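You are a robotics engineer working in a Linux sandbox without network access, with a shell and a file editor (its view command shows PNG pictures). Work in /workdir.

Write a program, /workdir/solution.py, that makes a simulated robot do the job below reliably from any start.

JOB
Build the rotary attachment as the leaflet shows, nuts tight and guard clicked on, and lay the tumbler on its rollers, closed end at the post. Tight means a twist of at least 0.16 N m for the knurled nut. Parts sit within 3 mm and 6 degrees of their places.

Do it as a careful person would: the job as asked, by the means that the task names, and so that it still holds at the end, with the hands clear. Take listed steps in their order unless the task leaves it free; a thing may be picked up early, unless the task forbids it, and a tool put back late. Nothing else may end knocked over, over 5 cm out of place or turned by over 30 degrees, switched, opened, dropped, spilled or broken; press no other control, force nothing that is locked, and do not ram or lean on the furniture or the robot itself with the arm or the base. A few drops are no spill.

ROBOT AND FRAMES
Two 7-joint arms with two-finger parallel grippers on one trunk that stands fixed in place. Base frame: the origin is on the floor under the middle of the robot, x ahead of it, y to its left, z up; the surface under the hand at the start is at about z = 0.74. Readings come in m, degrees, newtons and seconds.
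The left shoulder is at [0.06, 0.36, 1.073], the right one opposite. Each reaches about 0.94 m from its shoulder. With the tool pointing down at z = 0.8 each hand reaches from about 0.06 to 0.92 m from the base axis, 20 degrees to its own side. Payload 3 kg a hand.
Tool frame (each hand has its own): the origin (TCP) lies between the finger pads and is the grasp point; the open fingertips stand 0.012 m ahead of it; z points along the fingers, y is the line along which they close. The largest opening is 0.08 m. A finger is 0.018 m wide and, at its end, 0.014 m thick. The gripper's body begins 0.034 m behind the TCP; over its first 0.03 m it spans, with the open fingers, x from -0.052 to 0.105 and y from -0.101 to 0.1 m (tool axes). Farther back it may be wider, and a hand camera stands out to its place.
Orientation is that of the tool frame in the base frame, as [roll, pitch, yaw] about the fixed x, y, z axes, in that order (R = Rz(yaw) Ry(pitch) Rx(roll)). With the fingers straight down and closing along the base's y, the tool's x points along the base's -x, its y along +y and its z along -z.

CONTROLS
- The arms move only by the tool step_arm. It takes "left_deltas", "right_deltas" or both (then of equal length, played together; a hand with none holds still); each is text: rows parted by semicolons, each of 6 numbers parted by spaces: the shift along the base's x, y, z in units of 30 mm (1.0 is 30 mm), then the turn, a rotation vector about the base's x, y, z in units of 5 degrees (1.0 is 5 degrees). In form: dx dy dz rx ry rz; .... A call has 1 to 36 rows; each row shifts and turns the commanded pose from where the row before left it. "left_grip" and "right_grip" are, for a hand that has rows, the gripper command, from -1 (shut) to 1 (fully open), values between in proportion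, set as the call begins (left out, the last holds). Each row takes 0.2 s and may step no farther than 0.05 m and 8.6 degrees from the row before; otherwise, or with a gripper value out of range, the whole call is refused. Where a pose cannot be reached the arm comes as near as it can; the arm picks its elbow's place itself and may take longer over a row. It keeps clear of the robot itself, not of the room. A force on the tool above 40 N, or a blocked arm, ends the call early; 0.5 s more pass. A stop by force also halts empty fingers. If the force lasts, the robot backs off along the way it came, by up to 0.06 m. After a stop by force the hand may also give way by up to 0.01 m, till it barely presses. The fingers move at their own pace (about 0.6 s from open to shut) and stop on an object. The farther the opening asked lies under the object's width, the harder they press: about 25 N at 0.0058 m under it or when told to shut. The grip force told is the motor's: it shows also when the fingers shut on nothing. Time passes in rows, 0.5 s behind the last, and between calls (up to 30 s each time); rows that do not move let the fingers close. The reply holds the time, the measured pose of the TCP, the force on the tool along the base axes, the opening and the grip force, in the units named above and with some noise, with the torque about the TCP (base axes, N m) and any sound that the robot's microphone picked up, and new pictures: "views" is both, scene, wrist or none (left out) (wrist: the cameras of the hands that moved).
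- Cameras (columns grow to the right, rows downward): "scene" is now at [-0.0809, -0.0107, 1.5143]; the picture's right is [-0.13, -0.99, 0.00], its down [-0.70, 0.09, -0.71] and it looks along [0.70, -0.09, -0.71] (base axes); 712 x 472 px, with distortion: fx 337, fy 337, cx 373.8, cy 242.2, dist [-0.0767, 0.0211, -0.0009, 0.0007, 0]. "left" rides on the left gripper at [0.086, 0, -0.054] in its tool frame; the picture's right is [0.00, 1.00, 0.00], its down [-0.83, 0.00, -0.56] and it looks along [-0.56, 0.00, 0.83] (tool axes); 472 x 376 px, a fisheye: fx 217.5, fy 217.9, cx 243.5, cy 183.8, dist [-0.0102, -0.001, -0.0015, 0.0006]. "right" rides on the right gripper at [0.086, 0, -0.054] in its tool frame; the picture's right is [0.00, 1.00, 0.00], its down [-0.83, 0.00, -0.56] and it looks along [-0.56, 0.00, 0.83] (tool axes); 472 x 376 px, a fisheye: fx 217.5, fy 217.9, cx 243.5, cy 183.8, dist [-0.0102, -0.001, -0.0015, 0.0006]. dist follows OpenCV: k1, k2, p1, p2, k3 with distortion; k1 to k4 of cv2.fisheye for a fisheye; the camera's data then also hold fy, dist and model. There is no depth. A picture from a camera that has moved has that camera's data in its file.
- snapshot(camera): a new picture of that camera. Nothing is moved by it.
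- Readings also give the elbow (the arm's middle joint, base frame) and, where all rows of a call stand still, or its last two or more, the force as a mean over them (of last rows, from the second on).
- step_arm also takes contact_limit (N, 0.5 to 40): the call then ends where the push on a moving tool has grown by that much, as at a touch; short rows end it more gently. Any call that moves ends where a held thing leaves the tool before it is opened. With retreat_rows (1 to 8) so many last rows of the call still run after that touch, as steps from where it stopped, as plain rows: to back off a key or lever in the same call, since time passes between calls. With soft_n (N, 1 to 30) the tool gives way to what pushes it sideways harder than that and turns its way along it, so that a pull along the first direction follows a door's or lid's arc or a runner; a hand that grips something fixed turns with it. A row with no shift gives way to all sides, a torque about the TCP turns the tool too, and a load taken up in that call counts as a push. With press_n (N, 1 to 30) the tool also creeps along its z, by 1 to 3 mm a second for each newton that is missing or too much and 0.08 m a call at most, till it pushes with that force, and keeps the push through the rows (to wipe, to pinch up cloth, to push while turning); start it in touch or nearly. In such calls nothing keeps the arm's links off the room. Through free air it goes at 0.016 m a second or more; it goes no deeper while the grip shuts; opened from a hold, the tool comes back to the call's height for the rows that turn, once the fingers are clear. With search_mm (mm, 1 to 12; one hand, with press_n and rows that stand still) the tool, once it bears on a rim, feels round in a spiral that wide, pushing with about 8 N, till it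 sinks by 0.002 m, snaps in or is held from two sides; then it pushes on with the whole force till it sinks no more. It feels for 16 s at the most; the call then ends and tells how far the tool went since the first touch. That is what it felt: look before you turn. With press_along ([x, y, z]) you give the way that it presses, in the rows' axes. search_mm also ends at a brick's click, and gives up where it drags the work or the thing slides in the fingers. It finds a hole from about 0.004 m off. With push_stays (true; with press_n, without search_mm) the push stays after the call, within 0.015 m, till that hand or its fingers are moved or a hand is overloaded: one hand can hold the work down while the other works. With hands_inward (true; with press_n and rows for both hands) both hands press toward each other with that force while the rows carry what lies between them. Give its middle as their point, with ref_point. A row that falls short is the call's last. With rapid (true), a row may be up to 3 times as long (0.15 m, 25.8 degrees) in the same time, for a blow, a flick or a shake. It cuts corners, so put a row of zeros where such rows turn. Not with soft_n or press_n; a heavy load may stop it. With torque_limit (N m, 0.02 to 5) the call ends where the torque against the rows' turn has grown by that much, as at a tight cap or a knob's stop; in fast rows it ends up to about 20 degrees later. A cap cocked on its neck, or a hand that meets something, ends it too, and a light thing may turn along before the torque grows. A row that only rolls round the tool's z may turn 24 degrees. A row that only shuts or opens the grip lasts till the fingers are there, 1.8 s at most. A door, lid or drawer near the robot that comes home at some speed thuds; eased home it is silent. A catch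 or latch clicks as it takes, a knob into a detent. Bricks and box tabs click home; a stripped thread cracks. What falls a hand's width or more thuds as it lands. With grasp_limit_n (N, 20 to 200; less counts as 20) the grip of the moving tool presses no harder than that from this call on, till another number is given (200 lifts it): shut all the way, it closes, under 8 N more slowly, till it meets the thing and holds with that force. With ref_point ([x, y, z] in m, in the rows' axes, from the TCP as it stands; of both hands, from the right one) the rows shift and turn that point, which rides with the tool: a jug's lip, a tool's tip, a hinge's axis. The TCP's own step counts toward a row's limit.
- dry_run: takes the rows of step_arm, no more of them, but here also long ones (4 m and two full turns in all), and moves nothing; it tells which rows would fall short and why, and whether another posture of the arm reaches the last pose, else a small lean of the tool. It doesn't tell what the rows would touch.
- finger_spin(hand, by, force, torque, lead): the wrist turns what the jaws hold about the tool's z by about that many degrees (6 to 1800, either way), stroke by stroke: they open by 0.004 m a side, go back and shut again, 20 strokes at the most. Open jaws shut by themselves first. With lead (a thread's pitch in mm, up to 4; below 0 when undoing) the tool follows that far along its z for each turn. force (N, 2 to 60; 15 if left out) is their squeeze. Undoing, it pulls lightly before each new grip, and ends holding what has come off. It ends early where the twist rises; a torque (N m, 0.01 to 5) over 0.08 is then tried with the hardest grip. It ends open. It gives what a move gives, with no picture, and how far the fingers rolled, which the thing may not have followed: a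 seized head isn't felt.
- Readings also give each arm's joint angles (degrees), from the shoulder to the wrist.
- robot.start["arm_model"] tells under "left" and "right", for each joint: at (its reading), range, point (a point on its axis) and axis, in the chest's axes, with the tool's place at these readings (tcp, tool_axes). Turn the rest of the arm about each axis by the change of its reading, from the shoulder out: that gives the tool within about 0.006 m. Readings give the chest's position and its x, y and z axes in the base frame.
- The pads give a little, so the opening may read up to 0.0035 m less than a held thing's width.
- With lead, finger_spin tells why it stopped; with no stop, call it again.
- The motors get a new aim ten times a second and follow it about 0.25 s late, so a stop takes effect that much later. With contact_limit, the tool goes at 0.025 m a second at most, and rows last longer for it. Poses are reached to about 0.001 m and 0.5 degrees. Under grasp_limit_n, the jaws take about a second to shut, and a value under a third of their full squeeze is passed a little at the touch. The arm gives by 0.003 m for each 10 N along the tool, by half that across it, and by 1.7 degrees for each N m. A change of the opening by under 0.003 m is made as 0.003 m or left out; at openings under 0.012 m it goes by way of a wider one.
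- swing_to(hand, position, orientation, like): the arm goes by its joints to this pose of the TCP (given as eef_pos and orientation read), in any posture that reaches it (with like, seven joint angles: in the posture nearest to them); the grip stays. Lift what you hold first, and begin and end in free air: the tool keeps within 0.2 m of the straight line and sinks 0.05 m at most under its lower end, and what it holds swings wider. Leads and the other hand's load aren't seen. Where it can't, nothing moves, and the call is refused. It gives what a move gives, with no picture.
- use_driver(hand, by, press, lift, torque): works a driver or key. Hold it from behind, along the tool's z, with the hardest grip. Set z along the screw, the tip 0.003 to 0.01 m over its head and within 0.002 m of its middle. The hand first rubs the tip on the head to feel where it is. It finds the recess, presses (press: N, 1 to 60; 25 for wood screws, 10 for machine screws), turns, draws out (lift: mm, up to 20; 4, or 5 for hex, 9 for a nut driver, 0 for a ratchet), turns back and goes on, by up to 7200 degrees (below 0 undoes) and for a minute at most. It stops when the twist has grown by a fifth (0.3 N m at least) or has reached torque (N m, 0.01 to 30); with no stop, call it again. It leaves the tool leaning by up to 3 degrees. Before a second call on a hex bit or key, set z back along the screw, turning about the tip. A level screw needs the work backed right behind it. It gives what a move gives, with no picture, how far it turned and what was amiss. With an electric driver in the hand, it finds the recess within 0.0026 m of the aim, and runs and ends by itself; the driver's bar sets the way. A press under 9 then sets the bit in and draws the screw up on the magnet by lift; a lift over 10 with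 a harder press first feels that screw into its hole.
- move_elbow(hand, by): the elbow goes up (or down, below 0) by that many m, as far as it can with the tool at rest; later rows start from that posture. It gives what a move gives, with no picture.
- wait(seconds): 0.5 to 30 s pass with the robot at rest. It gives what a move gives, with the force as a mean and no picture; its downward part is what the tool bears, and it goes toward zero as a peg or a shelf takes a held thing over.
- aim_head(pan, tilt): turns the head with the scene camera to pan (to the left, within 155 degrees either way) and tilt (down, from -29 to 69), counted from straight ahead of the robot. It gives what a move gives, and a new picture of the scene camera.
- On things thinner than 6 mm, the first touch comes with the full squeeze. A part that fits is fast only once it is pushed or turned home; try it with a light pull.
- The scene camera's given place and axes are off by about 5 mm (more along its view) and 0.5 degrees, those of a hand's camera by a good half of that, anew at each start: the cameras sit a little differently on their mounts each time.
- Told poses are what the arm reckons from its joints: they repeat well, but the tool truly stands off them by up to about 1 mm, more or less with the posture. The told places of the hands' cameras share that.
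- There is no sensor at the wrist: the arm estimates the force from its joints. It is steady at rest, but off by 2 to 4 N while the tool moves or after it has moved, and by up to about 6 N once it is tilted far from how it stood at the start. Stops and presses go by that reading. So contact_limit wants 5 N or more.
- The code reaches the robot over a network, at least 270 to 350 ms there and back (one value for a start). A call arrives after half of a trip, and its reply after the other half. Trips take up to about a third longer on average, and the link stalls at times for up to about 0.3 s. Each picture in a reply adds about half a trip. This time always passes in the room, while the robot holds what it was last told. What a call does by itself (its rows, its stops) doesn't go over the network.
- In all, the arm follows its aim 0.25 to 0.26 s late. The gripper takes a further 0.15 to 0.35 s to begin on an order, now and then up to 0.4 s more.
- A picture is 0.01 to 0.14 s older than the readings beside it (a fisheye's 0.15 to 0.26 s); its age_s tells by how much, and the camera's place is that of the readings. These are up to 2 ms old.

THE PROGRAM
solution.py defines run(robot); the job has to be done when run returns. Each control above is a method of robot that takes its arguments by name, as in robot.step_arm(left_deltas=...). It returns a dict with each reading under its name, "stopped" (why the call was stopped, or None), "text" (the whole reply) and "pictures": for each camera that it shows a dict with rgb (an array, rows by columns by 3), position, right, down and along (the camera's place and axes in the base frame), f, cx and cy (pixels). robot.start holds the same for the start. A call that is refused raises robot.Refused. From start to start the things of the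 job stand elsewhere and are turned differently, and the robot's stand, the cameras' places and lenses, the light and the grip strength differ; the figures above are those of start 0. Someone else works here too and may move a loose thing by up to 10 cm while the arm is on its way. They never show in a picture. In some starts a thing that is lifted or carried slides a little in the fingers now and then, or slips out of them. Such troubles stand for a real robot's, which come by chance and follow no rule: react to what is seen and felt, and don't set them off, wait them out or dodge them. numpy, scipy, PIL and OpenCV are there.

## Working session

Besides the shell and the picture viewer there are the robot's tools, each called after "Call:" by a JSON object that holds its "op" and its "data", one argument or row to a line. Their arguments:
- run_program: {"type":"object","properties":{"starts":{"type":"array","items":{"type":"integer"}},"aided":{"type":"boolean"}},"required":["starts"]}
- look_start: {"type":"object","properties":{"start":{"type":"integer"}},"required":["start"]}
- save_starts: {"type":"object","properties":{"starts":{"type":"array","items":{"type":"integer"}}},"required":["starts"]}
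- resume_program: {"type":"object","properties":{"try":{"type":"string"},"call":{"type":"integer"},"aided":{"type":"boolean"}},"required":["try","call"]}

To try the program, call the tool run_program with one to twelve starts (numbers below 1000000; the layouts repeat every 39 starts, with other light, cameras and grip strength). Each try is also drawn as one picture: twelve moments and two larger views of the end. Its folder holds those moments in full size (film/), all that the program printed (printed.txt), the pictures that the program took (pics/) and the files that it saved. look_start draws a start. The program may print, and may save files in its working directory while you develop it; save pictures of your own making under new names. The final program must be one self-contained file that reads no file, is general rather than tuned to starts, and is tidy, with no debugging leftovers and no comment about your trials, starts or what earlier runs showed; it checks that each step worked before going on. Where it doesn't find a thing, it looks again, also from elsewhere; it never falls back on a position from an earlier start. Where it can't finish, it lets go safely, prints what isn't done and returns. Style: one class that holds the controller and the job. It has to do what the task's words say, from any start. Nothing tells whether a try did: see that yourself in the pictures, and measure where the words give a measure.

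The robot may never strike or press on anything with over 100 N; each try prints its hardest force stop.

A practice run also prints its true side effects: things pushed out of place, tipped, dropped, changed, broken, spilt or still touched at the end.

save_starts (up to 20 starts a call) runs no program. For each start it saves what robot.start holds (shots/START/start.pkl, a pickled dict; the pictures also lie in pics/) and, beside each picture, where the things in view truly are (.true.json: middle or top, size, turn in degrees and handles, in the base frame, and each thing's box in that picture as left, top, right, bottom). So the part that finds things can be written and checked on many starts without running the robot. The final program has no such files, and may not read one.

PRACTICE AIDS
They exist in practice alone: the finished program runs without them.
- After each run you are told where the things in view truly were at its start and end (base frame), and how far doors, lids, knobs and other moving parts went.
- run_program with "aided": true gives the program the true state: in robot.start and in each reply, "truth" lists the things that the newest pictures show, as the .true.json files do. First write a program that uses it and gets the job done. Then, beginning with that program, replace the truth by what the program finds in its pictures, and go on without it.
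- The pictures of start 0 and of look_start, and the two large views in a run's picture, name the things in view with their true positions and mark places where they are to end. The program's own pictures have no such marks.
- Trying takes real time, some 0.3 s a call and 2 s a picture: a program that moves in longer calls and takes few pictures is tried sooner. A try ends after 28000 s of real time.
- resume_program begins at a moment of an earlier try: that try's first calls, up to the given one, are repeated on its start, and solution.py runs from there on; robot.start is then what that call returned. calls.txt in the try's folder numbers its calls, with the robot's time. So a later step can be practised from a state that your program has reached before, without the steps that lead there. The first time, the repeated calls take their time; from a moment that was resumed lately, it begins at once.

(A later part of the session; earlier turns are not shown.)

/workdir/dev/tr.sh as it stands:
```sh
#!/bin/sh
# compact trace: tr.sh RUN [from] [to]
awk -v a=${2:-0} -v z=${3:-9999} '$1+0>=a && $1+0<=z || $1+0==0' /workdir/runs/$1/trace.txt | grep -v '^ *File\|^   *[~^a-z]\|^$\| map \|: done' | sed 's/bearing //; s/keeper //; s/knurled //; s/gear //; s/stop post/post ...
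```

Call:
{"op": "run_program", "data": {
  "starts": [220,221,222,223,224,225,226,227,228,229,230,231],
  "aided": true
}}

```text
start 220: the program ran to its end; ended at 989 s after 350 calls; force stops 0; side effects: none; picture: runs/030_start220/film.png
truly, at the start (base frame, m): rotary base middle [0.794, 0.111, 0.776], turned -86.0 degrees; bearing block middle [0.754, 0.308, 0.757], turned 64.0 degrees; bearing block middle [0.676, 0.393, 0.757], turned 157.0 degrees; bearing block middle [0.583, 0.063, 0.757], turned 170.0 degrees; bearing block middle [0.876, 0.303, 0.757], turned -132.0 degrees; stepper motor middle [0.766, 0.393, 0.763], turned -111.0 degrees; drive roller middle [0.732, -0.151, 0.763], turned -90.0 degrees; drive roller middle [0.732, -0.209, 0.763], turned -90.0 degrees; keeper bar middle [0.645, 0.25, 0.758], turned -90.0 degrees; keeper bar middle [0.645, 0.2, 0.758], turned -90.0 degrees; stop post middle [0.645, 0.04, 0.793], turned 0.0 degrees; steel tumbler middle [0.79, -0.085, 0.796], turned 0.0 degrees; knurled nut middle [0.661, 0.157, 0.752], turned 43.0 degrees; knurled nut middle [0.689, 0.051, 0.752], turned -118.0 degrees; gear guard middle [0.623, -0.063, 0.767], turned 19.0 degrees; dropper bottle middle [0.555, -0.37, 0.784], turned -90.0 degrees
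truly, at the end (base frame, m): rotary base middle [0.791, 0.109, 0.776], turned -87.0 degrees; bearing block middle [0.765, 0.162, 0.771], turned 93.0 degrees; bearing block middle [0.821, -0.008, 0.771], turned 93.0 degrees; bearing block middle [0.773, -0.01, 0.771], turned -87.0 degrees; stepper motor middle [0.787, 0.213, 0.777], turned -87.0 degrees; drive roller middle [0.816, 0.087, 0.784], turned -177.0 degrees; drive roller middle [0.768, 0.083, 0.784], turned -178.0 degrees; keeper bar middle [0.796, -0.009, 0.794], turned -87.0 degrees; keeper bar middle [0.79, 0.164, 0.794], turned -87.0 degrees; stop post middle [0.796, 0.019, 0.802], turned 17.0 degrees; steel tumbler middle [0.792, 0.084, 0.816], turned -177.0 degrees; knurled nut middle [0.789, 0.163, 0.806], turned -30.0 degrees; knurled nut middle [0.797, -0.008, 0.806], turned 152.0 degrees; gear guard middle [0.788, 0.189, 0.781], turned 93.0 degrees; lens brush middle [0.555, -0.45, 0.791], turned -90.0 degrees; dropper bottle middle [0.555, -0.37, 0.784], turned -90.0 degrees
350 The attachment is built and the tumbler lies on its rollers.
end 350 calls 988.9 s; cpu 95

start 221: the program ran to its end; ended at 877 s after 320 calls; force stops 0; side effects: none; picture: runs/030_start221/film.png
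truly, at the start (base frame, m): rotary base middle [0.759, 0.079, 0.776], turned -93.0 degrees; bearing block middle [0.611, 0.305, 0.757], turned 144.0 degrees; bearing block middle [0.556, 0.268, 0.757], turned 148.0 degrees; bearing block middle [0.821, 0.282, 0.757], turned 93.0 degrees; bearing block middle [0.725, 0.294, 0.757], turned -33.0 degrees; stepper motor middle [0.84, 0.365, 0.763], turned 60.0 degrees; drive roller middle [0.682, -0.201, 0.763], turned -90.0 degrees; drive roller middle [0.682, -0.259, 0.763], turned -90.0 degrees; keeper bar middle [0.595, 0.2, 0.758], turned -90.0 degrees; keeper bar middle [0.595, 0.15, 0.758], turned -90.0 degrees; stop post middle [0.595, -0.01, 0.793], turned 0.0 degrees; steel tumbler middle [0.662, -0.113, 0.796], turned -8.0 degrees; knurled nut middle [0.542, 0.113, 0.748], turned -162.0 degrees; knurled nut middle [0.648, 0.016, 0.75], turned 41.0 degrees; gear guard middle [0.574, -0.1, 0.767], turned 29.0 degrees; swab tube middle [0.585, -0.42, 0.786], turned -90.0 degrees
truly, at the end (base frame, m): rotary base middle [0.758, 0.079, 0.776], turned -93.0 degrees; bearing block middle [0.727, -0.037, 0.771], turned -93.0 degrees; bearing block middle [0.775, -0.04, 0.771], turned 87.0 degrees; bearing block middle [0.737, 0.134, 0.771], turned 87.0 degrees; stepper motor middle [0.765, 0.183, 0.777], turned -93.0 degrees; drive roller middle [0.78, 0.053, 0.784], turned 176.0 degrees; drive roller middle [0.732, 0.057, 0.784], turned 177.0 degrees; keeper bar middle [0.751, -0.039, 0.794], turned -93.0 degrees; keeper bar middle [0.762, 0.133, 0.794], turned -94.0 degrees; stop post middle [0.752, -0.011, 0.802], turned 27.0 degrees; steel tumbler middle [0.756, 0.053, 0.816], turned -4.0 degrees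; knurled nut middle [0.761, 0.133, 0.806], turned 74.0 degrees; knurled nut middle [0.751, -0.039, 0.806], turned -61.0 degrees; gear guard middle [0.763, 0.159, 0.781], turned 87.0 degrees; lens brush middle [0.505, -0.5, 0.791], turned -90.0 degrees; dropper bottle middle [0.505, -0.42, 0.784], turned -90.0 degrees
320 The attachment is built and the tumbler lies on its rollers.
end 320 calls 876.5 s; cpu 76

start 222: the program ran to its end; ended at 1069 s after 398 calls; force stops 0; side effects: none; picture: runs/030_start222/film.png
truly, at the start (base frame, m): rotary base middle [0.803, -0.019, 0.776], turned -95.0 degrees; bearing block middle [0.664, 0.218, 0.757], turned -139.0 degrees; bearing block middle [0.576, 0.092, 0.757], turned -178.0 degrees; bearing block middle [0.678, -0.162, 0.757], turned 94.0 degrees; bearing block middle [0.784, 0.269, 0.757], turned 47.0 degrees; stepper motor middle [0.909, 0.281, 0.763], turned 114.0 degrees; drive roller middle [0.732, -0.301, 0.763], turned -90.0 degrees; drive roller middle [0.732, -0.359, 0.763], turned -90.0 degrees; keeper bar middle [0.645, 0.091, 0.758], turned -88.0 degrees; keeper bar middle [0.644, 0.037, 0.758], turned -87.0 degrees; stop post middle [0.645, -0.11, 0.793], turned 0.0 degrees; steel tumbler middle [0.793, -0.22, 0.796], turned -165.0 degrees; knurled nut middle [0.581, -0.004, 0.747], turned -92.0 degrees; knurled nut middle [0.679, -0.013, 0.752], turned -29.0 degrees; gear guard middle [0.686, -0.233, 0.767], turned -67.0 degrees; gripper finger middle [0.645, 0.36, 0.764], turned 8.0 degrees
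truly, at the end (base frame, m): rotary base middle [0.801, -0.019, 0.776], turned -95.0 degrees; bearing block middle [0.783, 0.038, 0.771], turned -95.0 degrees; bearing block middle [0.767, -0.134, 0.771], turned 85.0 degrees; stepper motor middle [0.811, 0.085, 0.777], turned -95.0 degrees; drive roller middle [0.823, -0.046, 0.784], turned 175.0 degrees; drive roller middle [0.776, -0.04, 0.784], turned 175.0 degrees; keeper bar middle [0.791, -0.136, 0.794], turned -95.0 degrees; keeper bar middle [0.807, 0.035, 0.794], turned -95.0 degrees; stop post middle [0.794, -0.109, 0.802], turned 25.0 degrees; steel tumbler middle [0.799, -0.046, 0.816], turned 174.0 degrees; knurled nut middle [0.791, -0.136, 0.806], turned -79.0 degrees; knurled nut middle [0.806, 0.035, 0.806], turned -139.0 degrees; gear guard middle [0.809, 0.061, 0.781], turned -95.0 degrees; dropper bottle middle [0.555, -0.52, 0.784], turned -90.0 degrees; lens brush middle [0.555, -0.6, 0.791], turned -90.0 degrees; swab tube middle [0.635, -0.52, 0.786], turned -90.0 degrees
398 The attachment is built and the tumbler lies on its rollers.
end 398 calls 1069.2 s; cpu 76

start 223: the program ran to its end; ended at 990 s after 350 calls; force stops 0; side effects: none; picture: runs/030_start223/film.png
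truly, at the start (base frame, m): rotary base middle [0.805, 0.069, 0.776], turned -89.0 degrees; bearing block middle [0.63, 0.282, 0.757], turned 56.0 degrees; bearing block middle [0.67, 0.405, 0.757], turned 115.0 degrees; bearing block middle [0.582, 0.298, 0.757], turned 170.0 degrees; bearing block middle [0.728, 0.27, 0.757], turned 151.0 degrees; stepper motor middle [0.832, 0.342, 0.763], turned 142.0 degrees; drive roller middle [0.732, -0.201, 0.763], turned -90.0 degrees; drive roller middle [0.732, -0.259, 0.763], turned -90.0 degrees; keeper bar middle [0.643, 0.202, 0.758], turned -92.0 degrees; keeper bar middle [0.645, 0.15, 0.758], turned -90.0 degrees; stop post middle [0.645, -0.01, 0.793], turned 0.0 degrees; steel tumbler middle [0.749, -0.128, 0.796], turned -23.0 degrees; knurled nut middle [0.676, 0.086, 0.752], turned -88.0 degrees; knurled nut middle [0.624, 0.063, 0.752], turned 115.0 degrees; gear guard middle [0.625, -0.106, 0.767], turned -176.0 degrees; gripper finger middle [0.645, 0.46, 0.764], turned 8.0 degrees
truly, at the end (base frame, m): rotary base middle [0.804, 0.069, 0.776], turned -88.0 degrees; bearing block middle [0.779, 0.122, 0.771], turned 92.0 degrees; bearing block middle [0.784, -0.049, 0.771], turned 92.0 degrees; bearing block middle [0.831, -0.049, 0.771], turned 92.0 degrees; bearing block middle [0.827, 0.123, 0.771], turned -89.0 degrees; stepper motor middle [0.802, 0.173, 0.777], turned -88.0 degrees; drive roller middle [0.828, 0.043, 0.784], turned -179.0 degrees; drive roller middle [0.781, 0.044, 0.784], turned -179.0 degrees; keeper bar middle [0.807, -0.05, 0.794], turned -89.0 degrees; keeper bar middle [0.803, 0.122, 0.794], turned -88.0 degrees; stop post middle [0.806, -0.021, 0.802], turned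 -28.0 degrees; steel tumbler middle [0.805, 0.042, 0.817], turned -178.0 degrees; knurled nut middle [0.803, 0.123, 0.806], turned 170.0 degrees; knurled nut middle [0.807, -0.049, 0.806], turned 89.0 degrees; gear guard middle [0.802, 0.148, 0.781], turned 91.0 degrees; lens brush middle [0.555, -0.5, 0.791], turned -90.0 degrees
350 The attachment is built and the tumbler lies on its rollers.
end 350 calls 990.0 s; cpu 91

start 224: the program ran to its end; ended at 960 s after 344 calls; force stops 0; side effects: none; picture: runs/030_start224/film.png
truly, at the start (base frame, m): rotary base middle [0.747, 0.011, 0.776], turned -88.0 degrees; bearing block middle [0.816, 0.272, 0.757], turned -9.0 degrees; bearing block middle [0.76, 0.241, 0.757], turned 156.0 degrees; bearing block middle [0.568, 0.231, 0.757], turned 41.0 degrees; bearing block middle [0.619, 0.25, 0.757], turned -148.0 degrees; stepper motor middle [0.691, 0.222, 0.763], turned 176.0 degrees; drive roller middle [0.682, -0.301, 0.763], turned -90.0 degrees; drive roller middle [0.682, -0.359, 0.763], turned -90.0 degrees; keeper bar middle [0.594, 0.109, 0.758], turned -96.0 degrees; keeper bar middle [0.597, 0.051, 0.758], turned -89.0 degrees; stop post middle [0.595, -0.11, 0.793], turned 0.0 degrees; steel tumbler middle [0.759, -0.211, 0.796], turned -22.0 degrees; knurled nut middle [0.553, -0.038, 0.752], turned -30.0 degrees; knurled nut middle [0.631, -0.044, 0.752], turned 80.0 degrees; gear guard middle [0.629, -0.172, 0.767], turned -77.0 degrees; gripper finger middle [0.595, 0.36, 0.764], turned 8.0 degrees
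truly, at the end (base frame, m): rotary base middle [0.747, 0.011, 0.776], turned -88.0 degrees; bearing block middle [0.775, -0.107, 0.771], turned -88.0 degrees; bearing block middle [0.768, 0.066, 0.771], turned 92.0 degrees; bearing block middle [0.727, -0.108, 0.771], turned 92.0 degrees; bearing block middle [0.721, 0.064, 0.771], turned 92.0 degrees; stepper motor middle [0.743, 0.115, 0.777], turned -88.0 degrees; drive roller middle [0.723, -0.013, 0.784], turned -178.0 degrees; drive roller middle [0.771, -0.014, 0.784], turned -178.0 degrees; keeper bar middle [0.751, -0.107, 0.794], turned -88.0 degrees; keeper bar middle [0.745, 0.065, 0.794], turned -88.0 degrees; stop post middle [0.75, -0.079, 0.802], turned 17.0 degrees; steel tumbler middle [0.747, -0.015, 0.816], turned -177.0 degrees; knurled nut middle [0.751, -0.107, 0.806], turned -161.0 degrees; knurled nut middle [0.745, 0.065, 0.806], turned 85.0 degrees; gear guard middle [0.744, 0.09, 0.781], turned -88.0 degrees; dropper bottle middle [0.505, -0.52, 0.784], turned -90.0 degrees
138 the knurled nut is not where it was; looking for it
344 The attachment is built and the tumbler lies on its rollers.
end 344 calls 959.7 s; cpu 82

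start 225: the program ran to its end; ended at 895 s after 361 calls; force stops 0; side effects: none; picture: runs/030_start225/film.png
truly, at the start (base frame, m): rotary base middle [0.735, 0.117, 0.776], turned -90.0 degrees; bearing block middle [0.586, 0.313, 0.757], turned -9.0 degrees; bearing block middle [0.674, 0.375, 0.757], turned -79.0 degrees; bearing block middle [0.607, 0.418, 0.757], turned -46.0 degrees; bearing block middle [0.863, 0.431, 0.757], turned 77.0 degrees; stepper motor middle [0.769, 0.349, 0.763], turned -58.0 degrees; drive roller middle [0.682, -0.151, 0.763], turned -90.0 degrees; drive roller middle [0.682, -0.209, 0.763], turned -90.0 degrees; keeper bar middle [0.595, 0.25, 0.758], turned -90.0 degrees; keeper bar middle [0.595, 0.2, 0.758], turned -90.0 degrees; stop post middle [0.595, 0.04, 0.793], turned 0.0 degrees; steel tumbler middle [0.786, -0.082, 0.796], turned 162.0 degrees; knurled nut middle [0.592, 0.132, 0.752], turned 28.0 degrees; knurled nut middle [0.638, 0.109, 0.752], turned -61.0 degrees; gear guard middle [0.588, -0.055, 0.767], turned 7.0 degrees; inspection torch middle [0.665, -0.37, 0.787], turned -90.0 degrees
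truly, at the end (base frame, m): rotary base middle [0.732, 0.118, 0.776], turned -91.0 degrees; bearing block middle [0.709, 0.172, 0.771], turned 90.0 degrees; bearing block middle [0.755, 0.0, 0.771], turned -90.0 degrees; bearing block middle [0.707, 0.0, 0.771], turned 90.0 degrees; stepper motor middle [0.733, 0.222, 0.777], turned -91.0 degrees; drive roller middle [0.756, 0.094, 0.784], turned 179.0 degrees; drive roller middle [0.708, 0.094, 0.784], turned 179.0 degrees; keeper bar middle [0.731, 0.0, 0.794], turned -90.0 degrees; keeper bar middle [0.733, 0.172, 0.794], turned -91.0 degrees; stop post middle [0.731, 0.028, 0.802], turned -16.0 degrees; steel tumbler middle [0.732, 0.092, 0.816], turned 176.0 degrees; knurled nut middle [0.731, 0.0, 0.806], turned 22.0 degrees; knurled nut middle [0.733, 0.172, 0.806], turned -111.0 degrees; gear guard middle [0.733, 0.197, 0.781], turned 89.0 degrees; lens brush middle [0.505, -0.45, 0.791], turned -90.0 degrees; dropper bottle middle [0.505, -0.37, 0.784], turned -90.0 degrees
361 The attachment is built and the tumbler lies on its rollers.
end 361 calls 894.7 s; cpu 57

start 226: the program ran to its end; ended at 844 s after 315 calls; force stops 0; side effects: none; picture: runs/030_start226/film.png
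truly, at the start (base frame, m): rotary base middle [0.753, 0.004, 0.776], turned -90.0 degrees; bearing block middle [0.788, 0.259, 0.757], turned -130.0 degrees; bearing block middle [0.557, 0.198, 0.757], turned -128.0 degrees; bearing block middle [0.566, 0.261, 0.757], turned 50.0 degrees; bearing block middle [0.539, -0.037, 0.757], turned 171.0 degrees; stepper motor middle [0.666, 0.222, 0.763], turned -111.0 degrees; drive roller middle [0.682, -0.301, 0.763], turned -90.0 degrees; drive roller middle [0.682, -0.359, 0.763], turned -90.0 degrees; keeper bar middle [0.597, 0.087, 0.758], turned -89.0 degrees; keeper bar middle [0.595, 0.05, 0.758], turned -90.0 degrees; stop post middle [0.595, -0.11, 0.793], turned 0.0 degrees; steel tumbler middle [0.616, -0.19, 0.796], turned -7.0 degrees; knurled nut middle [0.526, 0.034, 0.747], turned -85.0 degrees; knurled nut middle [0.609, 0.01, 0.752], turned 23.0 degrees; gear guard middle [0.537, -0.276, 0.767], turned 2.0 degrees; gripper finger middle [0.595, 0.36, 0.764], turned 8.0 degrees
truly, at the end (base frame, m): rotary base middle [0.751, 0.004, 0.776], turned -90.0 degrees; bearing block middle [0.776, -0.114, 0.771], turned 91.0 degrees; bearing block middle [0.729, -0.115, 0.771], turned -89.0 degrees; bearing block middle [0.727, 0.058, 0.771], turned -89.0 degrees; stepper motor middle [0.751, 0.108, 0.777], turned -90.0 degrees; drive roller middle [0.775, -0.02, 0.784], turned -180.0 degrees; drive roller middle [0.728, -0.021, 0.784], turned -179.0 degrees; keeper bar middle [0.753, -0.114, 0.794], turned -89.0 degrees; keeper bar middle [0.751, 0.058, 0.794], turned -89.0 degrees; stop post middle [0.752, -0.086, 0.802], turned -44.0 degrees; steel tumbler middle [0.751, -0.022, 0.817], turned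 -180.0 degrees; knurled nut middle [0.752, -0.114, 0.806], turned -127.0 degrees; knurled nut middle [0.751, 0.058, 0.806], turned 118.0 degrees; gear guard middle [0.751, 0.083, 0.781], turned -89.0 degrees; dropper bottle middle [0.505, -0.52, 0.784], turned -90.0 degrees; lens brush middle [0.505, -0.6, 0.791], turned -90.0 degrees
315 The attachment is built and the tumbler lies on its rollers.
end 315 calls 844.1 s; cpu 66

start 227: the program ran to its end; ended at 1049 s after 202 calls; force stops 0; side effects: none; picture: runs/030_start227/film.png
truly, at the start (base frame, m): rotary base middle [0.785, 0.017, 0.776], turned -90.0 degrees; bearing block middle [0.632, 0.284, 0.757], turned -161.0 degrees; bearing block middle [0.931, 0.333, 0.757], turned -3.0 degrees; bearing block middle [0.68, 0.209, 0.757], turned 17.0 degrees; bearing block middle [0.851, 0.221, 0.757], turned -111.0 degrees; stepper motor middle [0.753, 0.231, 0.763], turned -19.0 degrees; drive roller middle [0.732, -0.251, 0.763], turned -90.0 degrees; drive roller middle [0.732, -0.309, 0.763], turned -90.0 degrees; keeper bar middle [0.646, 0.147, 0.758], turned -101.0 degrees; keeper bar middle [0.645, 0.1, 0.758], turned -90.0 degrees; stop post middle [0.645, -0.06, 0.793], turned 0.0 degrees; steel tumbler middle [0.813, -0.178, 0.796], turned 91.0 degrees; knurled nut middle [0.609, 0.052, 0.752], turned 52.0 degrees; knurled nut middle [0.629, 0.005, 0.752], turned 143.0 degrees; gear guard middle [0.637, -0.142, 0.767], turned -110.0 degrees; dropper bottle middle [0.555, -0.47, 0.784], turned -90.0 degrees
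truly, at the end (base frame, m): rotary base middle [0.783, 0.018, 0.776], turned -89.0 degrees; bearing block middle [0.808, -0.101, 0.771], turned -89.0 degrees; bearing block middle [0.988, 0.341, 0.748], turned -50.0 degrees; bearing block middle [0.759, 0.072, 0.771], turned 91.0 degrees; bearing block middle [0.806, 0.072, 0.771], turned -90.0 degrees; stepper motor middle [0.822, 0.225, 0.763], turned 17.0 degrees; drive roller middle [0.732, -0.251, 0.763], turned -90.0 degrees; drive roller middle [0.732, -0.309, 0.763], turned -90.0 degrees; keeper bar middle [0.646, 0.147, 0.758], turned -101.0 degrees; keeper bar middle [0.644, 0.082, 0.755], turned -102.0 degrees; stop post middle [0.645, -0.06, 0.793], turned 0.0 degrees; steel tumbler middle [0.626, -0.196, 0.796], turned 31.0 degrees; knurled nut middle [0.609, 0.052, 0.752], turned 52.0 degrees; knurled nut middle [0.629, 0.005, 0.752], turned 143.0 degrees; gear guard middle [0.637, -0.142, 0.767], turned -110.0 degrees; dropper bottle middle [0.555, -0.47, 0.784], turned -90.0 degrees
14 the bearing block slipped out of the fingers
81 the bearing block is not where it was; looking for it
93 the bearing block slipped out of the fingers
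155 no hand had room for the bearing block
159 no hand had room for the bearing block
165 no hand had room for the bearing block
169 no hand had room for the bearing block
173 no hand had room for the bearing block
179 no hand had room for the bearing block
183 no hand had room for the bearing block
187 no hand had room for the bearing block
191 no hand had room for the bearing block
195 no hand had room for the bearing block
199 no hand had room for the bearing block
202 Not done: bearing block not in place, motor not in place, roller not in place, roller not in place, keeper bar
end 202 calls 1049.1 s; cpu 583

start 228: the program ran to its end; ended at 867 s after 309 calls; force stops 0; side effects: none; picture: runs/030_start228/film.png
truly, at the start (base frame, m): rotary base middle [0.743, 0.184, 0.776], turned -93.0 degrees; bearing block middle [0.683, 0.403, 0.757], turned 98.0 degrees; bearing block middle [0.598, 0.44, 0.757], turned 120.0 degrees; bearing block middle [0.555, 0.505, 0.757], turned 52.0 degrees; bearing block middle [0.723, 0.46, 0.757], turned -89.0 degrees; stepper motor middle [0.888, 0.452, 0.763], turned -27.0 degrees; drive roller middle [0.682, -0.101, 0.763], turned -90.0 degrees; drive roller middle [0.682, -0.159, 0.763], turned -90.0 degrees; keeper bar middle [0.593, 0.298, 0.758], turned -94.0 degrees; keeper bar middle [0.595, 0.25, 0.758], turned -90.0 degrees; stop post middle [0.595, 0.09, 0.793], turned 0.0 degrees; steel tumbler middle [0.715, -0.018, 0.796], turned 15.0 degrees; knurled nut middle [0.638, 0.14, 0.752], turned -3.0 degrees; knurled nut middle [0.58, 0.178, 0.752], turned 75.0 degrees; gear guard middle [0.604, -0.003, 0.767], turned 97.0 degrees; dropper bottle middle [0.505, -0.32, 0.784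], turned -90.0 degrees
truly, at the end (base frame, m): rotary base middle [0.742, 0.183, 0.776], turned -93.0 degrees; bearing block middle [0.721, 0.239, 0.771], turned 87.0 degrees; bearing block middle [0.759, 0.064, 0.771], turned -93.0 degrees; bearing block middle [0.711, 0.067, 0.771], turned 87.0 degrees; stepper motor middle [0.748, 0.287, 0.777], turned -93.0 degrees; drive roller middle [0.764, 0.158, 0.784], turned 177.0 degrees; drive roller middle [0.716, 0.16, 0.784], turned 177.0 degrees; keeper bar middle [0.735, 0.065, 0.794], turned -93.0 degrees; keeper bar middle [0.746, 0.238, 0.794], turned -93.0 degrees; stop post middle [0.737, 0.094, 0.802], turned -19.0 degrees; steel tumbler middle [0.74, 0.158, 0.816], turned 177.0 degrees; knurled nut middle [0.745, 0.237, 0.806], turned -49.0 degrees; knurled nut middle [0.735, 0.066, 0.806], turned 149.0 degrees; gear guard middle [0.747, 0.263, 0.781], turned 86.0 degrees; lens brush middle [0.505, -0.4, 0.791], turned -90.0 degrees; dropper bottle middle [0.505, -0.32, 0.784], turned -90.0 degrees
309 The attachment is built and the tumbler lies on its rollers.
end 309 calls 866.7 s; cpu 95

start 229: the program ran to its end; ended at 1993 s after 706 calls; force stops 0; side effects: none; picture: runs/030_start229/film.png
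truly, at the start (base frame, m): rotary base middle [0.821, 0.11, 0.776], turned -92.0 degrees; bearing block middle [0.769, 0.462, 0.757], turned 85.0 degrees; bearing block middle [0.703, 0.295, 0.757], turned 88.0 degrees; bearing block middle [0.669, 0.369, 0.757], turned -176.0 degrees; bearing block middle [0.81, 0.371, 0.757], turned -77.0 degrees; stepper motor middle [0.891, 0.429, 0.763], turned -82.0 degrees; drive roller middle [0.782, -0.151, 0.763], turned -90.0 degrees; drive roller middle [0.782, -0.209, 0.763], turned -90.0 degrees; keeper bar middle [0.697, 0.25, 0.758], turned -93.0 degrees; keeper bar middle [0.695, 0.2, 0.758], turned -90.0 degrees; stop post middle [0.695, 0.04, 0.793], turned 0.0 degrees; steel tumbler middle [0.837, -0.086, 0.796], turned 8.0 degrees; knurled nut middle [0.662, 0.148, 0.752], turned 30.0 degrees; knurled nut middle [0.676, 0.084, 0.752], turned 89.0 degrees; gear guard middle [0.691, -0.085, 0.767], turned -74.0 degrees; dropper bottle middle [0.605, -0.37, 0.784], turned -90.0 degrees
truly, at the end (base frame, m): rotary base middle [0.82, 0.109, 0.776], turned -92.0 degrees; bearing block middle [0.791, -0.008, 0.771], turned 87.0 degrees; bearing block middle [0.799, 0.164, 0.771], turned -93.0 degrees; bearing block middle [0.839, -0.009, 0.771], turned -92.0 degrees; stepper motor middle [0.825, 0.213, 0.777], turned -92.0 degrees; drive roller middle [0.843, 0.085, 0.784], turned 178.0 degrees; drive roller middle [0.796, 0.085, 0.784], turned 177.0 degrees; keeper bar middle [0.815, -0.009, 0.794], turned -93.0 degrees; keeper bar middle [0.822, 0.163, 0.794], turned -93.0 degrees; stop post middle [0.817, 0.019, 0.802], turned 42.0 degrees; steel tumbler middle [0.819, 0.083, 0.816], turned -179.0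 degrees; knurled nut middle [0.823, 0.163, 0.806], turned -13.0 degrees; knurled nut middle [0.815, -0.009, 0.806], turned 8.0 degrees; gear guard middle [0.824, 0.189, 0.781], turned 88.0 degrees; lens brush middle [0.605, -0.45, 0.791], turned -90.0 degrees; dropper bottle middle [0.605, -0.37, 0.784], turned -90.0 degrees
57 the bearing block does not go in
93 the bearing block slipped out of the fingers
181 the roller slipped out of the fingers
203 the roller slipped out of the fingers
455 the knurled nut is not where it was; looking for it
706 The attachment is built and the tumbler lies on its rollers.
end 706 calls 1992.6 s; cpu 285

start 230: the program ran to its end; ended at 1143 s after 429 calls; force stops 0; side effects: none; picture: runs/030_start230/film.png
truly, at the start (base frame, m): rotary base middle [0.785, 0.017, 0.776], turned -90.0 degrees; bearing block middle [0.756, 0.22, 0.757], turned -119.0 degrees; bearing block middle [0.62, 0.216, 0.757], turned -41.0 degrees; bearing block middle [0.715, 0.32, 0.757], turned 84.0 degrees; bearing block middle [0.66, 0.269, 0.757], turned -6.0 degrees; stepper motor middle [0.841, 0.223, 0.763], turned -9.0 degrees; drive roller middle [0.732, -0.251, 0.763], turned -90.0 degrees; drive roller middle [0.732, -0.309, 0.763], turned -90.0 degrees; keeper bar middle [0.643, 0.154, 0.758], turned -87.0 degrees; keeper bar middle [0.645, 0.1, 0.758], turned -90.0 degrees; stop post middle [0.645, -0.06, 0.793], turned 0.0 degrees; steel tumbler middle [0.809, -0.177, 0.796], turned -123.0 degrees; knurled nut middle [0.68, 0.061, 0.752], turned 59.0 degrees; knurled nut middle [0.635, 0.001, 0.752], turned 129.0 degrees; gear guard middle [0.601, -0.167, 0.767], turned -149.0 degrees; gripper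 finger middle [0.645, 0.41, 0.764], turned 8.0 degrees
truly, at the end (base frame, m): rotary base middle [0.784, 0.018, 0.776], turned -89.0 degrees; bearing block middle [0.807, 0.072, 0.771], turned -89.0 degrees; bearing block middle [0.76, 0.071, 0.771], turned -89.0 degrees; bearing block middle [0.763, -0.101, 0.771], turned 91.0 degrees; stepper motor middle [0.783, 0.122, 0.777], turned -89.0 degrees; drive roller middle [0.808, -0.008, 0.784], turned -179.0 degrees; drive roller middle [0.761, -0.007, 0.784], turned -179.0 degrees; keeper bar middle [0.787, -0.101, 0.794], turned -88.0 degrees; keeper bar middle [0.783, 0.072, 0.794], turned -89.0 degrees; stop post middle [0.786, -0.072, 0.802], turned 16.0 degrees; steel tumbler middle [0.785, -0.008, 0.817], turned 1.0 degrees; knurled nut middle [0.783, 0.072, 0.806], turned -7.0 degrees; knurled nut middle [0.787, -0.1, 0.806], turned -58.0 degrees; gear guard middle [0.783, 0.097, 0.781], turned -89.0 degrees; dropper bottle middle [0.555, -0.47, 0.784], turned -90.0 degrees; lens brush middle [0.555, -0.55, 0.791], turned -90.0 degrees
131 the keeper bar slipped out of the fingers
393 the tumbler slipped out of the fingers
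429 The attachment is built and the tumbler lies on its rollers.
end 429 calls 1142.9 s; cpu 75

start 231: the program ran to its end; ended at 1076 s after 385 calls; force stops 0; side effects: none; picture: runs/030_start231/film.png
truly, at the start (base frame, m): rotary base middle [0.743, -0.029, 0.776], turned -95.0 degrees; bearing block middle [0.754, 0.222, 0.757], turned 161.0 degrees; bearing block middle [0.589, 0.233, 0.757], turned 160.0 degrees; bearing block middle [0.644, 0.281, 0.757], turned -132.0 degrees; bearing block middle [0.805, 0.254, 0.757], turned 168.0 degrees; stepper motor middle [0.666, 0.199, 0.763], turned 123.0 degrees; drive roller middle [0.682, -0.301, 0.763], turned -90.0 degrees; drive roller middle [0.682, -0.359, 0.763], turned -90.0 degrees; keeper bar middle [0.595, 0.1, 0.758], turned -90.0 degrees; keeper bar middle [0.595, 0.05, 0.758], turned -90.0 degrees; stop post middle [0.595, -0.11, 0.793], turned 0.0 degrees; steel tumbler middle [0.758, -0.237, 0.796], turned -3.0 degrees; knurled nut middle [0.658, -0.025, 0.751], turned 88.0 degrees; knurled nut middle [0.556, 0.005, 0.752], turned -85.0 degrees; gear guard middle [0.609, -0.186, 0.767], turned 142.0 degrees; gripper finger middle [0.595, 0.36, 0.764], turned 8.0 degrees
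truly, at the end (base frame, m): rotary base middle [0.743, -0.029, 0.776], turned -95.0 degrees; bearing block middle [0.756, -0.149, 0.771], turned 85.0 degrees; bearing block middle [0.709, -0.145, 0.771], turned -95.0 degrees; bearing block middle [0.724, 0.027, 0.771], turned -95.0 degrees; stepper motor middle [0.753, 0.074, 0.777], turned -95.0 degrees; drive roller middle [0.765, -0.055, 0.784], turned 175.0 degrees; drive roller middle [0.717, -0.05, 0.784], turned 175.0 degrees; keeper bar middle [0.733, -0.147, 0.794], turned -95.0 degrees; keeper bar middle [0.748, 0.024, 0.794], turned -95.0 degrees; stop post middle [0.735, -0.119, 0.802], turned -31.0 degrees; steel tumbler middle [0.741, -0.056, 0.816], turned -5.0 degrees; knurled nut middle [0.733, -0.147, 0.806], turned 69.0 degrees; knurled nut middle [0.748, 0.025, 0.806], turned 6.0 degrees; gear guard middle [0.75, 0.05, 0.781], turned 85.0 degrees; dropper bottle middle [0.505, -0.52, 0.784], turned -90.0 degrees; lens brush middle [0.505, -0.6, 0.791], turned -90.0 degrees
221 the knurled nut is not where it was; looking for it
330 the stop post slipped out of the fingers
385 The attachment is built and the tumbler lies on its rollers.
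end 385 calls 1075.9 s; cpu 137
```

```bash
cd /workdir/dev; python nut_check2.py 030; python end_check.py 030; sh tr.sh 030_start227 | cut -c1-170 | head -70
```

```text
220 g43 z0.8060 tot 2221 lean 0 s270>267 | h100> 63 | X  1>  0 | h100>  1 | X  0>  0 
220 g42 z0.8060 tot 2229 lean23 s 80> 78 | h100> 96 | X  1> -3 | h100>  9 | X  0>  0 
221 g30 z0.8060 tot 2204 lean 0 s270>263 | h100> 59 | X  1>  0 | h100>  1 | X  2>  0 
221 g30 z0.8060 tot 2216 lean 0 s270>270 | h100> 54 | X  0>  0 | h100>  1 | X -0>  1 
222 g28 z0.8060 tot 2204 lean15 s120>119 | h100> 45 | X 14>  0 | h100>  0 | X  2>  0 
222 g28 z0.8060 tot 2201 lean 0 s270>270 | h100> 34 | X  2> -1 | h100>  2 | X  5>  0 
223 g44 z0.8060 tot 2217 lean 0 s270>270 | h100> 54 | X  1>  0 | h100>  1 | X -0>  0 
223 g44 z0.8060 tot 2219 lean15 s 80> 80 | h100> 63 | X  1>  0 | h100>  2 | X  0> -1 
224 g42 z0.8060 tot 2216 lean 0 s270>264 | h100> 65 | X  2> -3 | h100>  5 | X  1> -1 
224 g42 z0.8060 tot 2217 lean 0 s270>269 | h100> 54 | X  1>  0 | h100>  2 | X  1>  0 
225 g37 z0.8060 tot 2208 lean 0 s270>266 | h100> 50 | X  8>  0 | h100>  1 | X  2> -2 
225 g37 z0.8060 tot 2212 lean 0 s 70> 70 | h100> 59 | X  2>  0 | h100>  2 | X -0>  0 
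226 g27 z0.8060 tot 2201 lean 0 s270>270 | h100> 35 | X  5>  0 | h100>  1 | X  7>  0 
226 g27 z0.8060 tot 2205 lean 0 s270>270 | h100> 50 | X  1>  0 | h100>  1 | X  1>  0 
228 g24 z0.8060 tot 2202 lean 0 s270>269 | h100> 35 | X  2>  0 | h100>  1 | X  4>  0 
228 g25 z0.8060 tot 2202 lean 0 s270>270 | h100> 34 | X  4>  0 | h100>  2 | X  7>  0 
229 g40 z0.8060 tot 2218 lean 0 h 90>  2 | X  0>  0 | h 90>  1 | h 90>  0 | X  0>  0 
229 g42 z0.8060 tot 2215 lean15 h 70>  2 | X  5>  0 | h 70>  0 | h 70>  1 | X  9>  0 
230 g36 z0.8060 tot 2210 lean 0 s270>270 | h100> 43 | X  2>  0 | h100>  1 | X  0> -1 
230 g36 z0.8060 tot 2212 lean 0 s120>120 | h100> 52 | X  1>  0 | h100>  1 | X  0>  0 
231 g37 z0.8060 tot 2209 lean 0 s270>269 | h100> 48 | X  1>  0 | h100>  1 | X  1>  0 
231 g37 z0.8060 tot 2215 lean 0 s270>269 | h100> 65 | X  4> -1 | h100>  2 | X  7>  0 
{'name': 'rotary base', 'centre': [0.791, 0.109, 0.776], 'size': [0.28, 0.12, 0.073], 'yaw': -87.0, 'tilt': 0, 'foot_top_z': [0.74, 0.813]}
bearing block  44 mean [  0.    0.1 771.    0.    0. ] min [ -1.3  -1.1 771.   -1.    0. ] max [  1.3   2.  771.    1.    0. ]
stepper motor  11 mean [  0.4   0.7 777.    0.    0. ] min [  0.   -0.8 777.    0.    0. ] max [  1.    1.6 777.    0.    0. ]
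drive roller   22 mean [  0.8  -0.1 784.   -0.2  90. ] min [ -0.4  -0.9 784.   -1.   90. ] max [  3.3   1.  784.    1.   90. ]
keeper bar     22 mean [  0.1   0.3 794.    0.    0. ] min [ -1.1  -1.2 794.   -1.    0. ] max [  1.5   2.  794.    1.    0. ]
knurled nut    22 mean [ -0.1   0.1 806.   -2.3   0. ] min [ -1.3  -1.1 806.  -44.    0. ] max [  0.5   1.1 806.   44.    0. ]
gear guard     11 mean [  0.4   0.5 781.   -0.1   0. ] min [ -0.4  -0.4 781.   -1.    0. ] max [  1.    1.2 781.    1.    0. ]
stop post      11 mean [ -0.5   0.  802.    1.5   0. ] min [ -1.4  -1.3 802.  -44.    0. ] max [ -0.1   1.  802.   44.    0. ]
steel tumbler  11 mean [ -0.9  -0.1 816.3  -0.1  90. ] min [ -2.   -0.9 816.   -3.   90. ] max [  0.1   0.5 817.    3.   90. ]
[-0.4 -0.4 -0.3 -0.3 -0.2 -0.2  0.1  0.3  0.5  0.5  0.7  0.8  0.9  1.1  1.3  1.3  1.3  1.5  1.5  2.3  2.9  3.3]
[-2.  -1.9 -1.  -1.  -1.  -1.  -1.  -0.9  0.   0.1  0.1]
 9 33.2 take block left final cost 2.7 leans [8, 8] tight 0
 10 54.5 see1(True moved 1.1 0) block q0.81 [850 221 758] err [-1. 0.5 0.6] yaw 69.0/-111.0 t 0.0/0
 14 60.0 STOP stopped in row 12 (left hand): the held thing left the tool; the commanded pose is now the measured one
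 14 63.3 * the block slipped out of the fingers
 25 100.3 base(True moved [-0.2 0.2] 0.03) base q0.71 [785 17 778] err [-0.3 -0.3 1.8] yaw -90.0/-90.0 t 0.0/0
 25 100.3 see8(True moved 1.5 0) roller q0.75 [731 -311 763] err [-0.9 -1.8 -0.1] yaw -88.4/-90.0 t 90.0/90
 25 100.3 see8(True moved 0.6 0) roller q0.72 [731 -252 763] err [-1. -0.5 -0.1] yaw -86.2/-90.0 t 90.0/90
 25 100.3 see8(True moved 0.1 0) tumbler q0.68 [813 -179 796] err [0.3 -1. 0. ] yaw -0.0/91.0 t 0.0/0
 25 100.3 see8(True moved 0.2 0) motor q0.73 [752 232 763] err [-1. 0.6 0. ] yaw -18.9/-19.0 t 0.0/0
 25 100.3 see8(True moved 0.2 0) guard q0.74 [636 -142 767] err [-0.7 -0.3 -0. ] yaw -110.1/-110.0 t 0.0/0
 25 100.3 see8(True moved 0.3 0) bar q0.82 [644 100 758] err [-1. 0.2 0.2] yaw 90.1/-90.0 t 0.0/0
 25 100.3 see8(True moved 0.3 0) bar q0.81 [645 147 758] err [-0.8 0.4 0.3] yaw 78.8/-101.0 t 0.0/0
 25 100.3 see8(True moved 0.1 0) post q0.79 [644 -60 792] err [-0.8 -0.4 -0.7] yaw 0.1/0.0 t 0.0/0
 25 100.3 see8(True moved 0.5 1) block q0.66 [679 210 758] err [-0.6 0.7 0.6] yaw 17.4/17.0 t 0.0/0
 25 100.3 see8(True moved 0.8 0) block q0.69 [631 284 758] err [-1.2 0.3 0.6] yaw 18.4/-161.0 t 0.0/0
 25 100.3 see8(True moved 1.8 1) block q0.59 [931 333 758] err [0.2 0.1 0.6] yaw -0.9/-3.0 t 0.0/0
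 25 100.3 see8(True moved 0.2 0) nut q0.80 [608 52 753] err [-1.1 0.1 0.6] yaw -0.0/52.0 t 0.0/0
 25 100.3 see8(True moved 0.4 0) nut q0.79 [628 4 753] err [-1.3 -0.6 0.6] yaw 0.0/143.0 t 0.0/0
 30 134.8 see2(True moved 0.3 2) block q0.67 [821 114 771] err [0.2 -0. -0.3] yaw 83.8/-96.0 t 0.0/0
 30 134.8 take block left final cost 3.5 leans [8, 8] tight 0
 31 138.5 see1(True moved 0.8 1) block q0.72 [822 115 771] err [0.5 0.7 -0.3] yaw 84.5/-96.0 t 0.0/0
 35 147.0 held(slid [-1. -0. 0.] 0.0) block q0.79 [809 71 838] err [1.4 -0. -0.6] yaw 90.0/-90.0 t 0.2/0
 35 147.0 base(True moved [-0.5 0.2] 0.14) base q0.76 [784 17 778] err [-0.7 -0.2 2.2] yaw -89.9/-90.0 t 0.1/0
 37 152.4 * the block is held up 20 mm above its place
 42 164.2 base(True moved [-1.5 0.5] 0.66) base q0.73 [783 17 778] err [-0.2 -0.7 2.1] yaw -89.3/-89.0 t 0.1/0
 42 164.2 sits(True off 0.3) block q0.69 [806 72 772] err [0. -0.1 0.7] yaw 90.2/-90.0 t 0.3/0
 42 164.2 take block left final cost 1.5 leans [0, 0] tight 0
 43 168.6 see1(True moved 0.2 0) block q0.83 [680 210 758] err [-0.2 0.8 0.6] yaw 16.7/17.0 t 0.0/0
 47 178.7 held(slid [-0.1 0. 0. ] 0.0) block q0.81 [758 71 838] err [-0. 0.4 -0. ] yaw 90.8/91.0 t 0.4/0
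 47 178.7 base(True moved [-0.1 -0. ] 0.11) base q0.80 [783 17 778] err [-0.3 -0.7 2.1] yaw -89.2/-89.0 t 0.1/0
 51 187.7 base(True moved [0.9 -0.1] 0.12) base q0.78 [784 17 779] err [0.5 -0.8 3. ] yaw -89.3/-89.0 t 0.1/0
 51 187.7 sits(True off 0.6) block q0.77 [758 72 772] err [-0.5 -0.3 1.3] yaw 90.9/91.0 t 1.0/0
 51 187.7 take block left hop cost 15.9 leans [7, 7] tight 0
 54 212.7 see1(True moved 0.6 0) block q0.81 [632 285 758] err [-0.3 0.7 0.6] yaw 18.5/-161.0 t 0.0/0
 61 229.4 see1(True moved 0.1 0) block q0.83 [674 44 763] err [-0. 0.9 0.6] yaw 30.3/-150.0 t 0.0/0
 61 229.4 take block left hop cost 17.6 leans [8, 7] tight 0
 62 256.8 see1(True moved 0.3 0) block q0.78 [674 44 763] err [-0.1 1.1 0.6] yaw 30.2/-150.0 t 0.0/0
 69 272.8 see1(True moved 0.4 1) block q0.84 [626 236 758] err [-0.3 1.3 0.6] yaw 150.5/150.0 t 0.0/0
 69 272.8 take block left hop cost 15.8 leans [8, 7] tight 0
 72 294.1 see1(True moved 0.3 1) block q0.82 [626 236 758] err [-0.3 1. 0.6] yaw -30.1/150.0 t 0.0/0
 79 309.8 see1(False moved 0.0 0) block q0.27 [674 44 763] err [11. 4. 5.6] yaw 30.0/160.0 t 0.0/90
 81 316.7 see2(False moved 0.0 0) block q0.30 [674 44 763] err [11. 4. 5.6] yaw 30.0/160.0 t 0.0/90
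 81 316.7 * the block is not where it was; looking for it
 88 344.9 see2(True moved 0.3 1) block q0.79 [662 41 758] err [-0.6 0.5 0.6] yaw -17.5/160.0 t 89.3/90
 88 344.9 take block left rough cost 41.5 leans [30, 30] tight 1
 89 380.7 see1(True moved 2.2 1) block q0.69 [930 334 758] err [-0.5 0.8 0.6] yaw -1.6/-3.0 t 0.0/0
 93 386.3 STOP stopped in row 4 (left hand): the held thing left the tool; the commanded pose is now the measured one
 93 389.0 * the block slipped out of the fingers
 105 429.3 base(True moved [-0.4 0. ] 0.05) base q0.70 [783 17 778] err [0.2 -0.7 1.9] yaw -89.3/-89.0 t 0.0/0
 105 429.3 see8(True moved 1.6 0) roller q0.75 [731 -311 763] err [-1. -1.8 -0.1] yaw -87.5/-90.0 t 90.0/90
 105 429.3 see8(True moved 0.6 0) roller q0.72 [731 -251 763] err [-1. -0.5 -0.1] yaw -84.6/-90.0 t 90.0/90
 105 429.3 see8(True moved 0.2 0) tumbler q0.68 [813 -179 796] err [0.1 -0.9 0. ] yaw -0.0/91.0 t 0.0/0
 105 429.3 see8(False moved 0.0 0) motor q0.17 [752 231 763] err [-69.8 6.5 0.1] yaw -18.9/17.0 t 0.0/0
 105 429.3 see8(True moved 0.2 0) guard q0.75 [636 -142 767] err [-0.7 -0.4 -0. ] yaw -110.2/-110.0 t 0.0/0
 105 429.3 see8(True moved 17.8 12) bar q0.58 [643 82 758] err [-0.6 0.5 3.2] yaw 78.4/-102.0 t 0.0/7
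 105 429.3 see8(True moved 0.5 0) bar q0.82 [646 147 758] err [-0.4 -0.1 0.3] yaw 78.5/-101.0 t 0.0/0
 105 429.3 see8(True moved 0.1 0) post q0.78 [644 -60 792] err [-0.7 -0.4 -0.7] yaw 0.1/0.0 t 0.0/0
 105 429.3 see8(True moved 0.2 0) nut q0.79 [608 52 753] err [-1. 0.1 0.6] yaw -0.0/52.0 t 0.0/0
 105 429.3 see8(True moved 0.4 0) nut q0.79 [628 4 753] err [-1.3 -0.6 0.6] yaw 0.0/143.0 t 0.0/0
 105 429.3 see8(True moved 1.0 2) block q0.71 [662 40 758] err [-1.4 0.1 0.8] yaw -20.4/160.0 t 90.0/90
 110 472.6 see2(True moved 2.5 3) block q0.78 [986 340 749] err [-1.8 -0.5 0.8] yaw -110.9/-50.0 t 91.1/90
 112 481.2 see2(True moved 0.1 0) motor q0.73 [822 226 763] err [-0.3 0.6 0. ] yaw 16.4/17.0 t 0.0/0
 112 481.2 take block right rough cost 38.4 leans [15, 50] tight 1
 114 520.7 see1(True moved 2.8 1) block q0.74 [661 38 757] err [-1.6 -2.1 0.5] yaw -21.6/160.0 t 90.6/90
 130 564.6 see2(True moved 6.2 9) block q0.73 [620 201 758] err [-0.1 0.1 0.6] yaw -9.2/-9.0 t 0.0/0
 130 564.6 take tumbler right hop cost 15.1 leans [7, 7] tight 0
 134 604.3 see1(True moved 0.3 0) tumbler q0.70 [813 -179 796] err [0.2 -0.7 0. ] yaw 120.0/91.0 t 0.0/0
 141 621.2 see1(True moved 0.3 0) tumbler q0.69 [626 -196 796] err [0.1 -0.3 0.1] yaw 0.1/31.0 t 0.0/0
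 141 621.2 take block right final cost 2.3 leans [8, 7] tight 0
 142 625.8 see1(True moved 3.2 0) block q0.76 [620 198 758] err [-0.1 -3.1 0.6] yaw 170.8/-9.0 t 0.0/0
```

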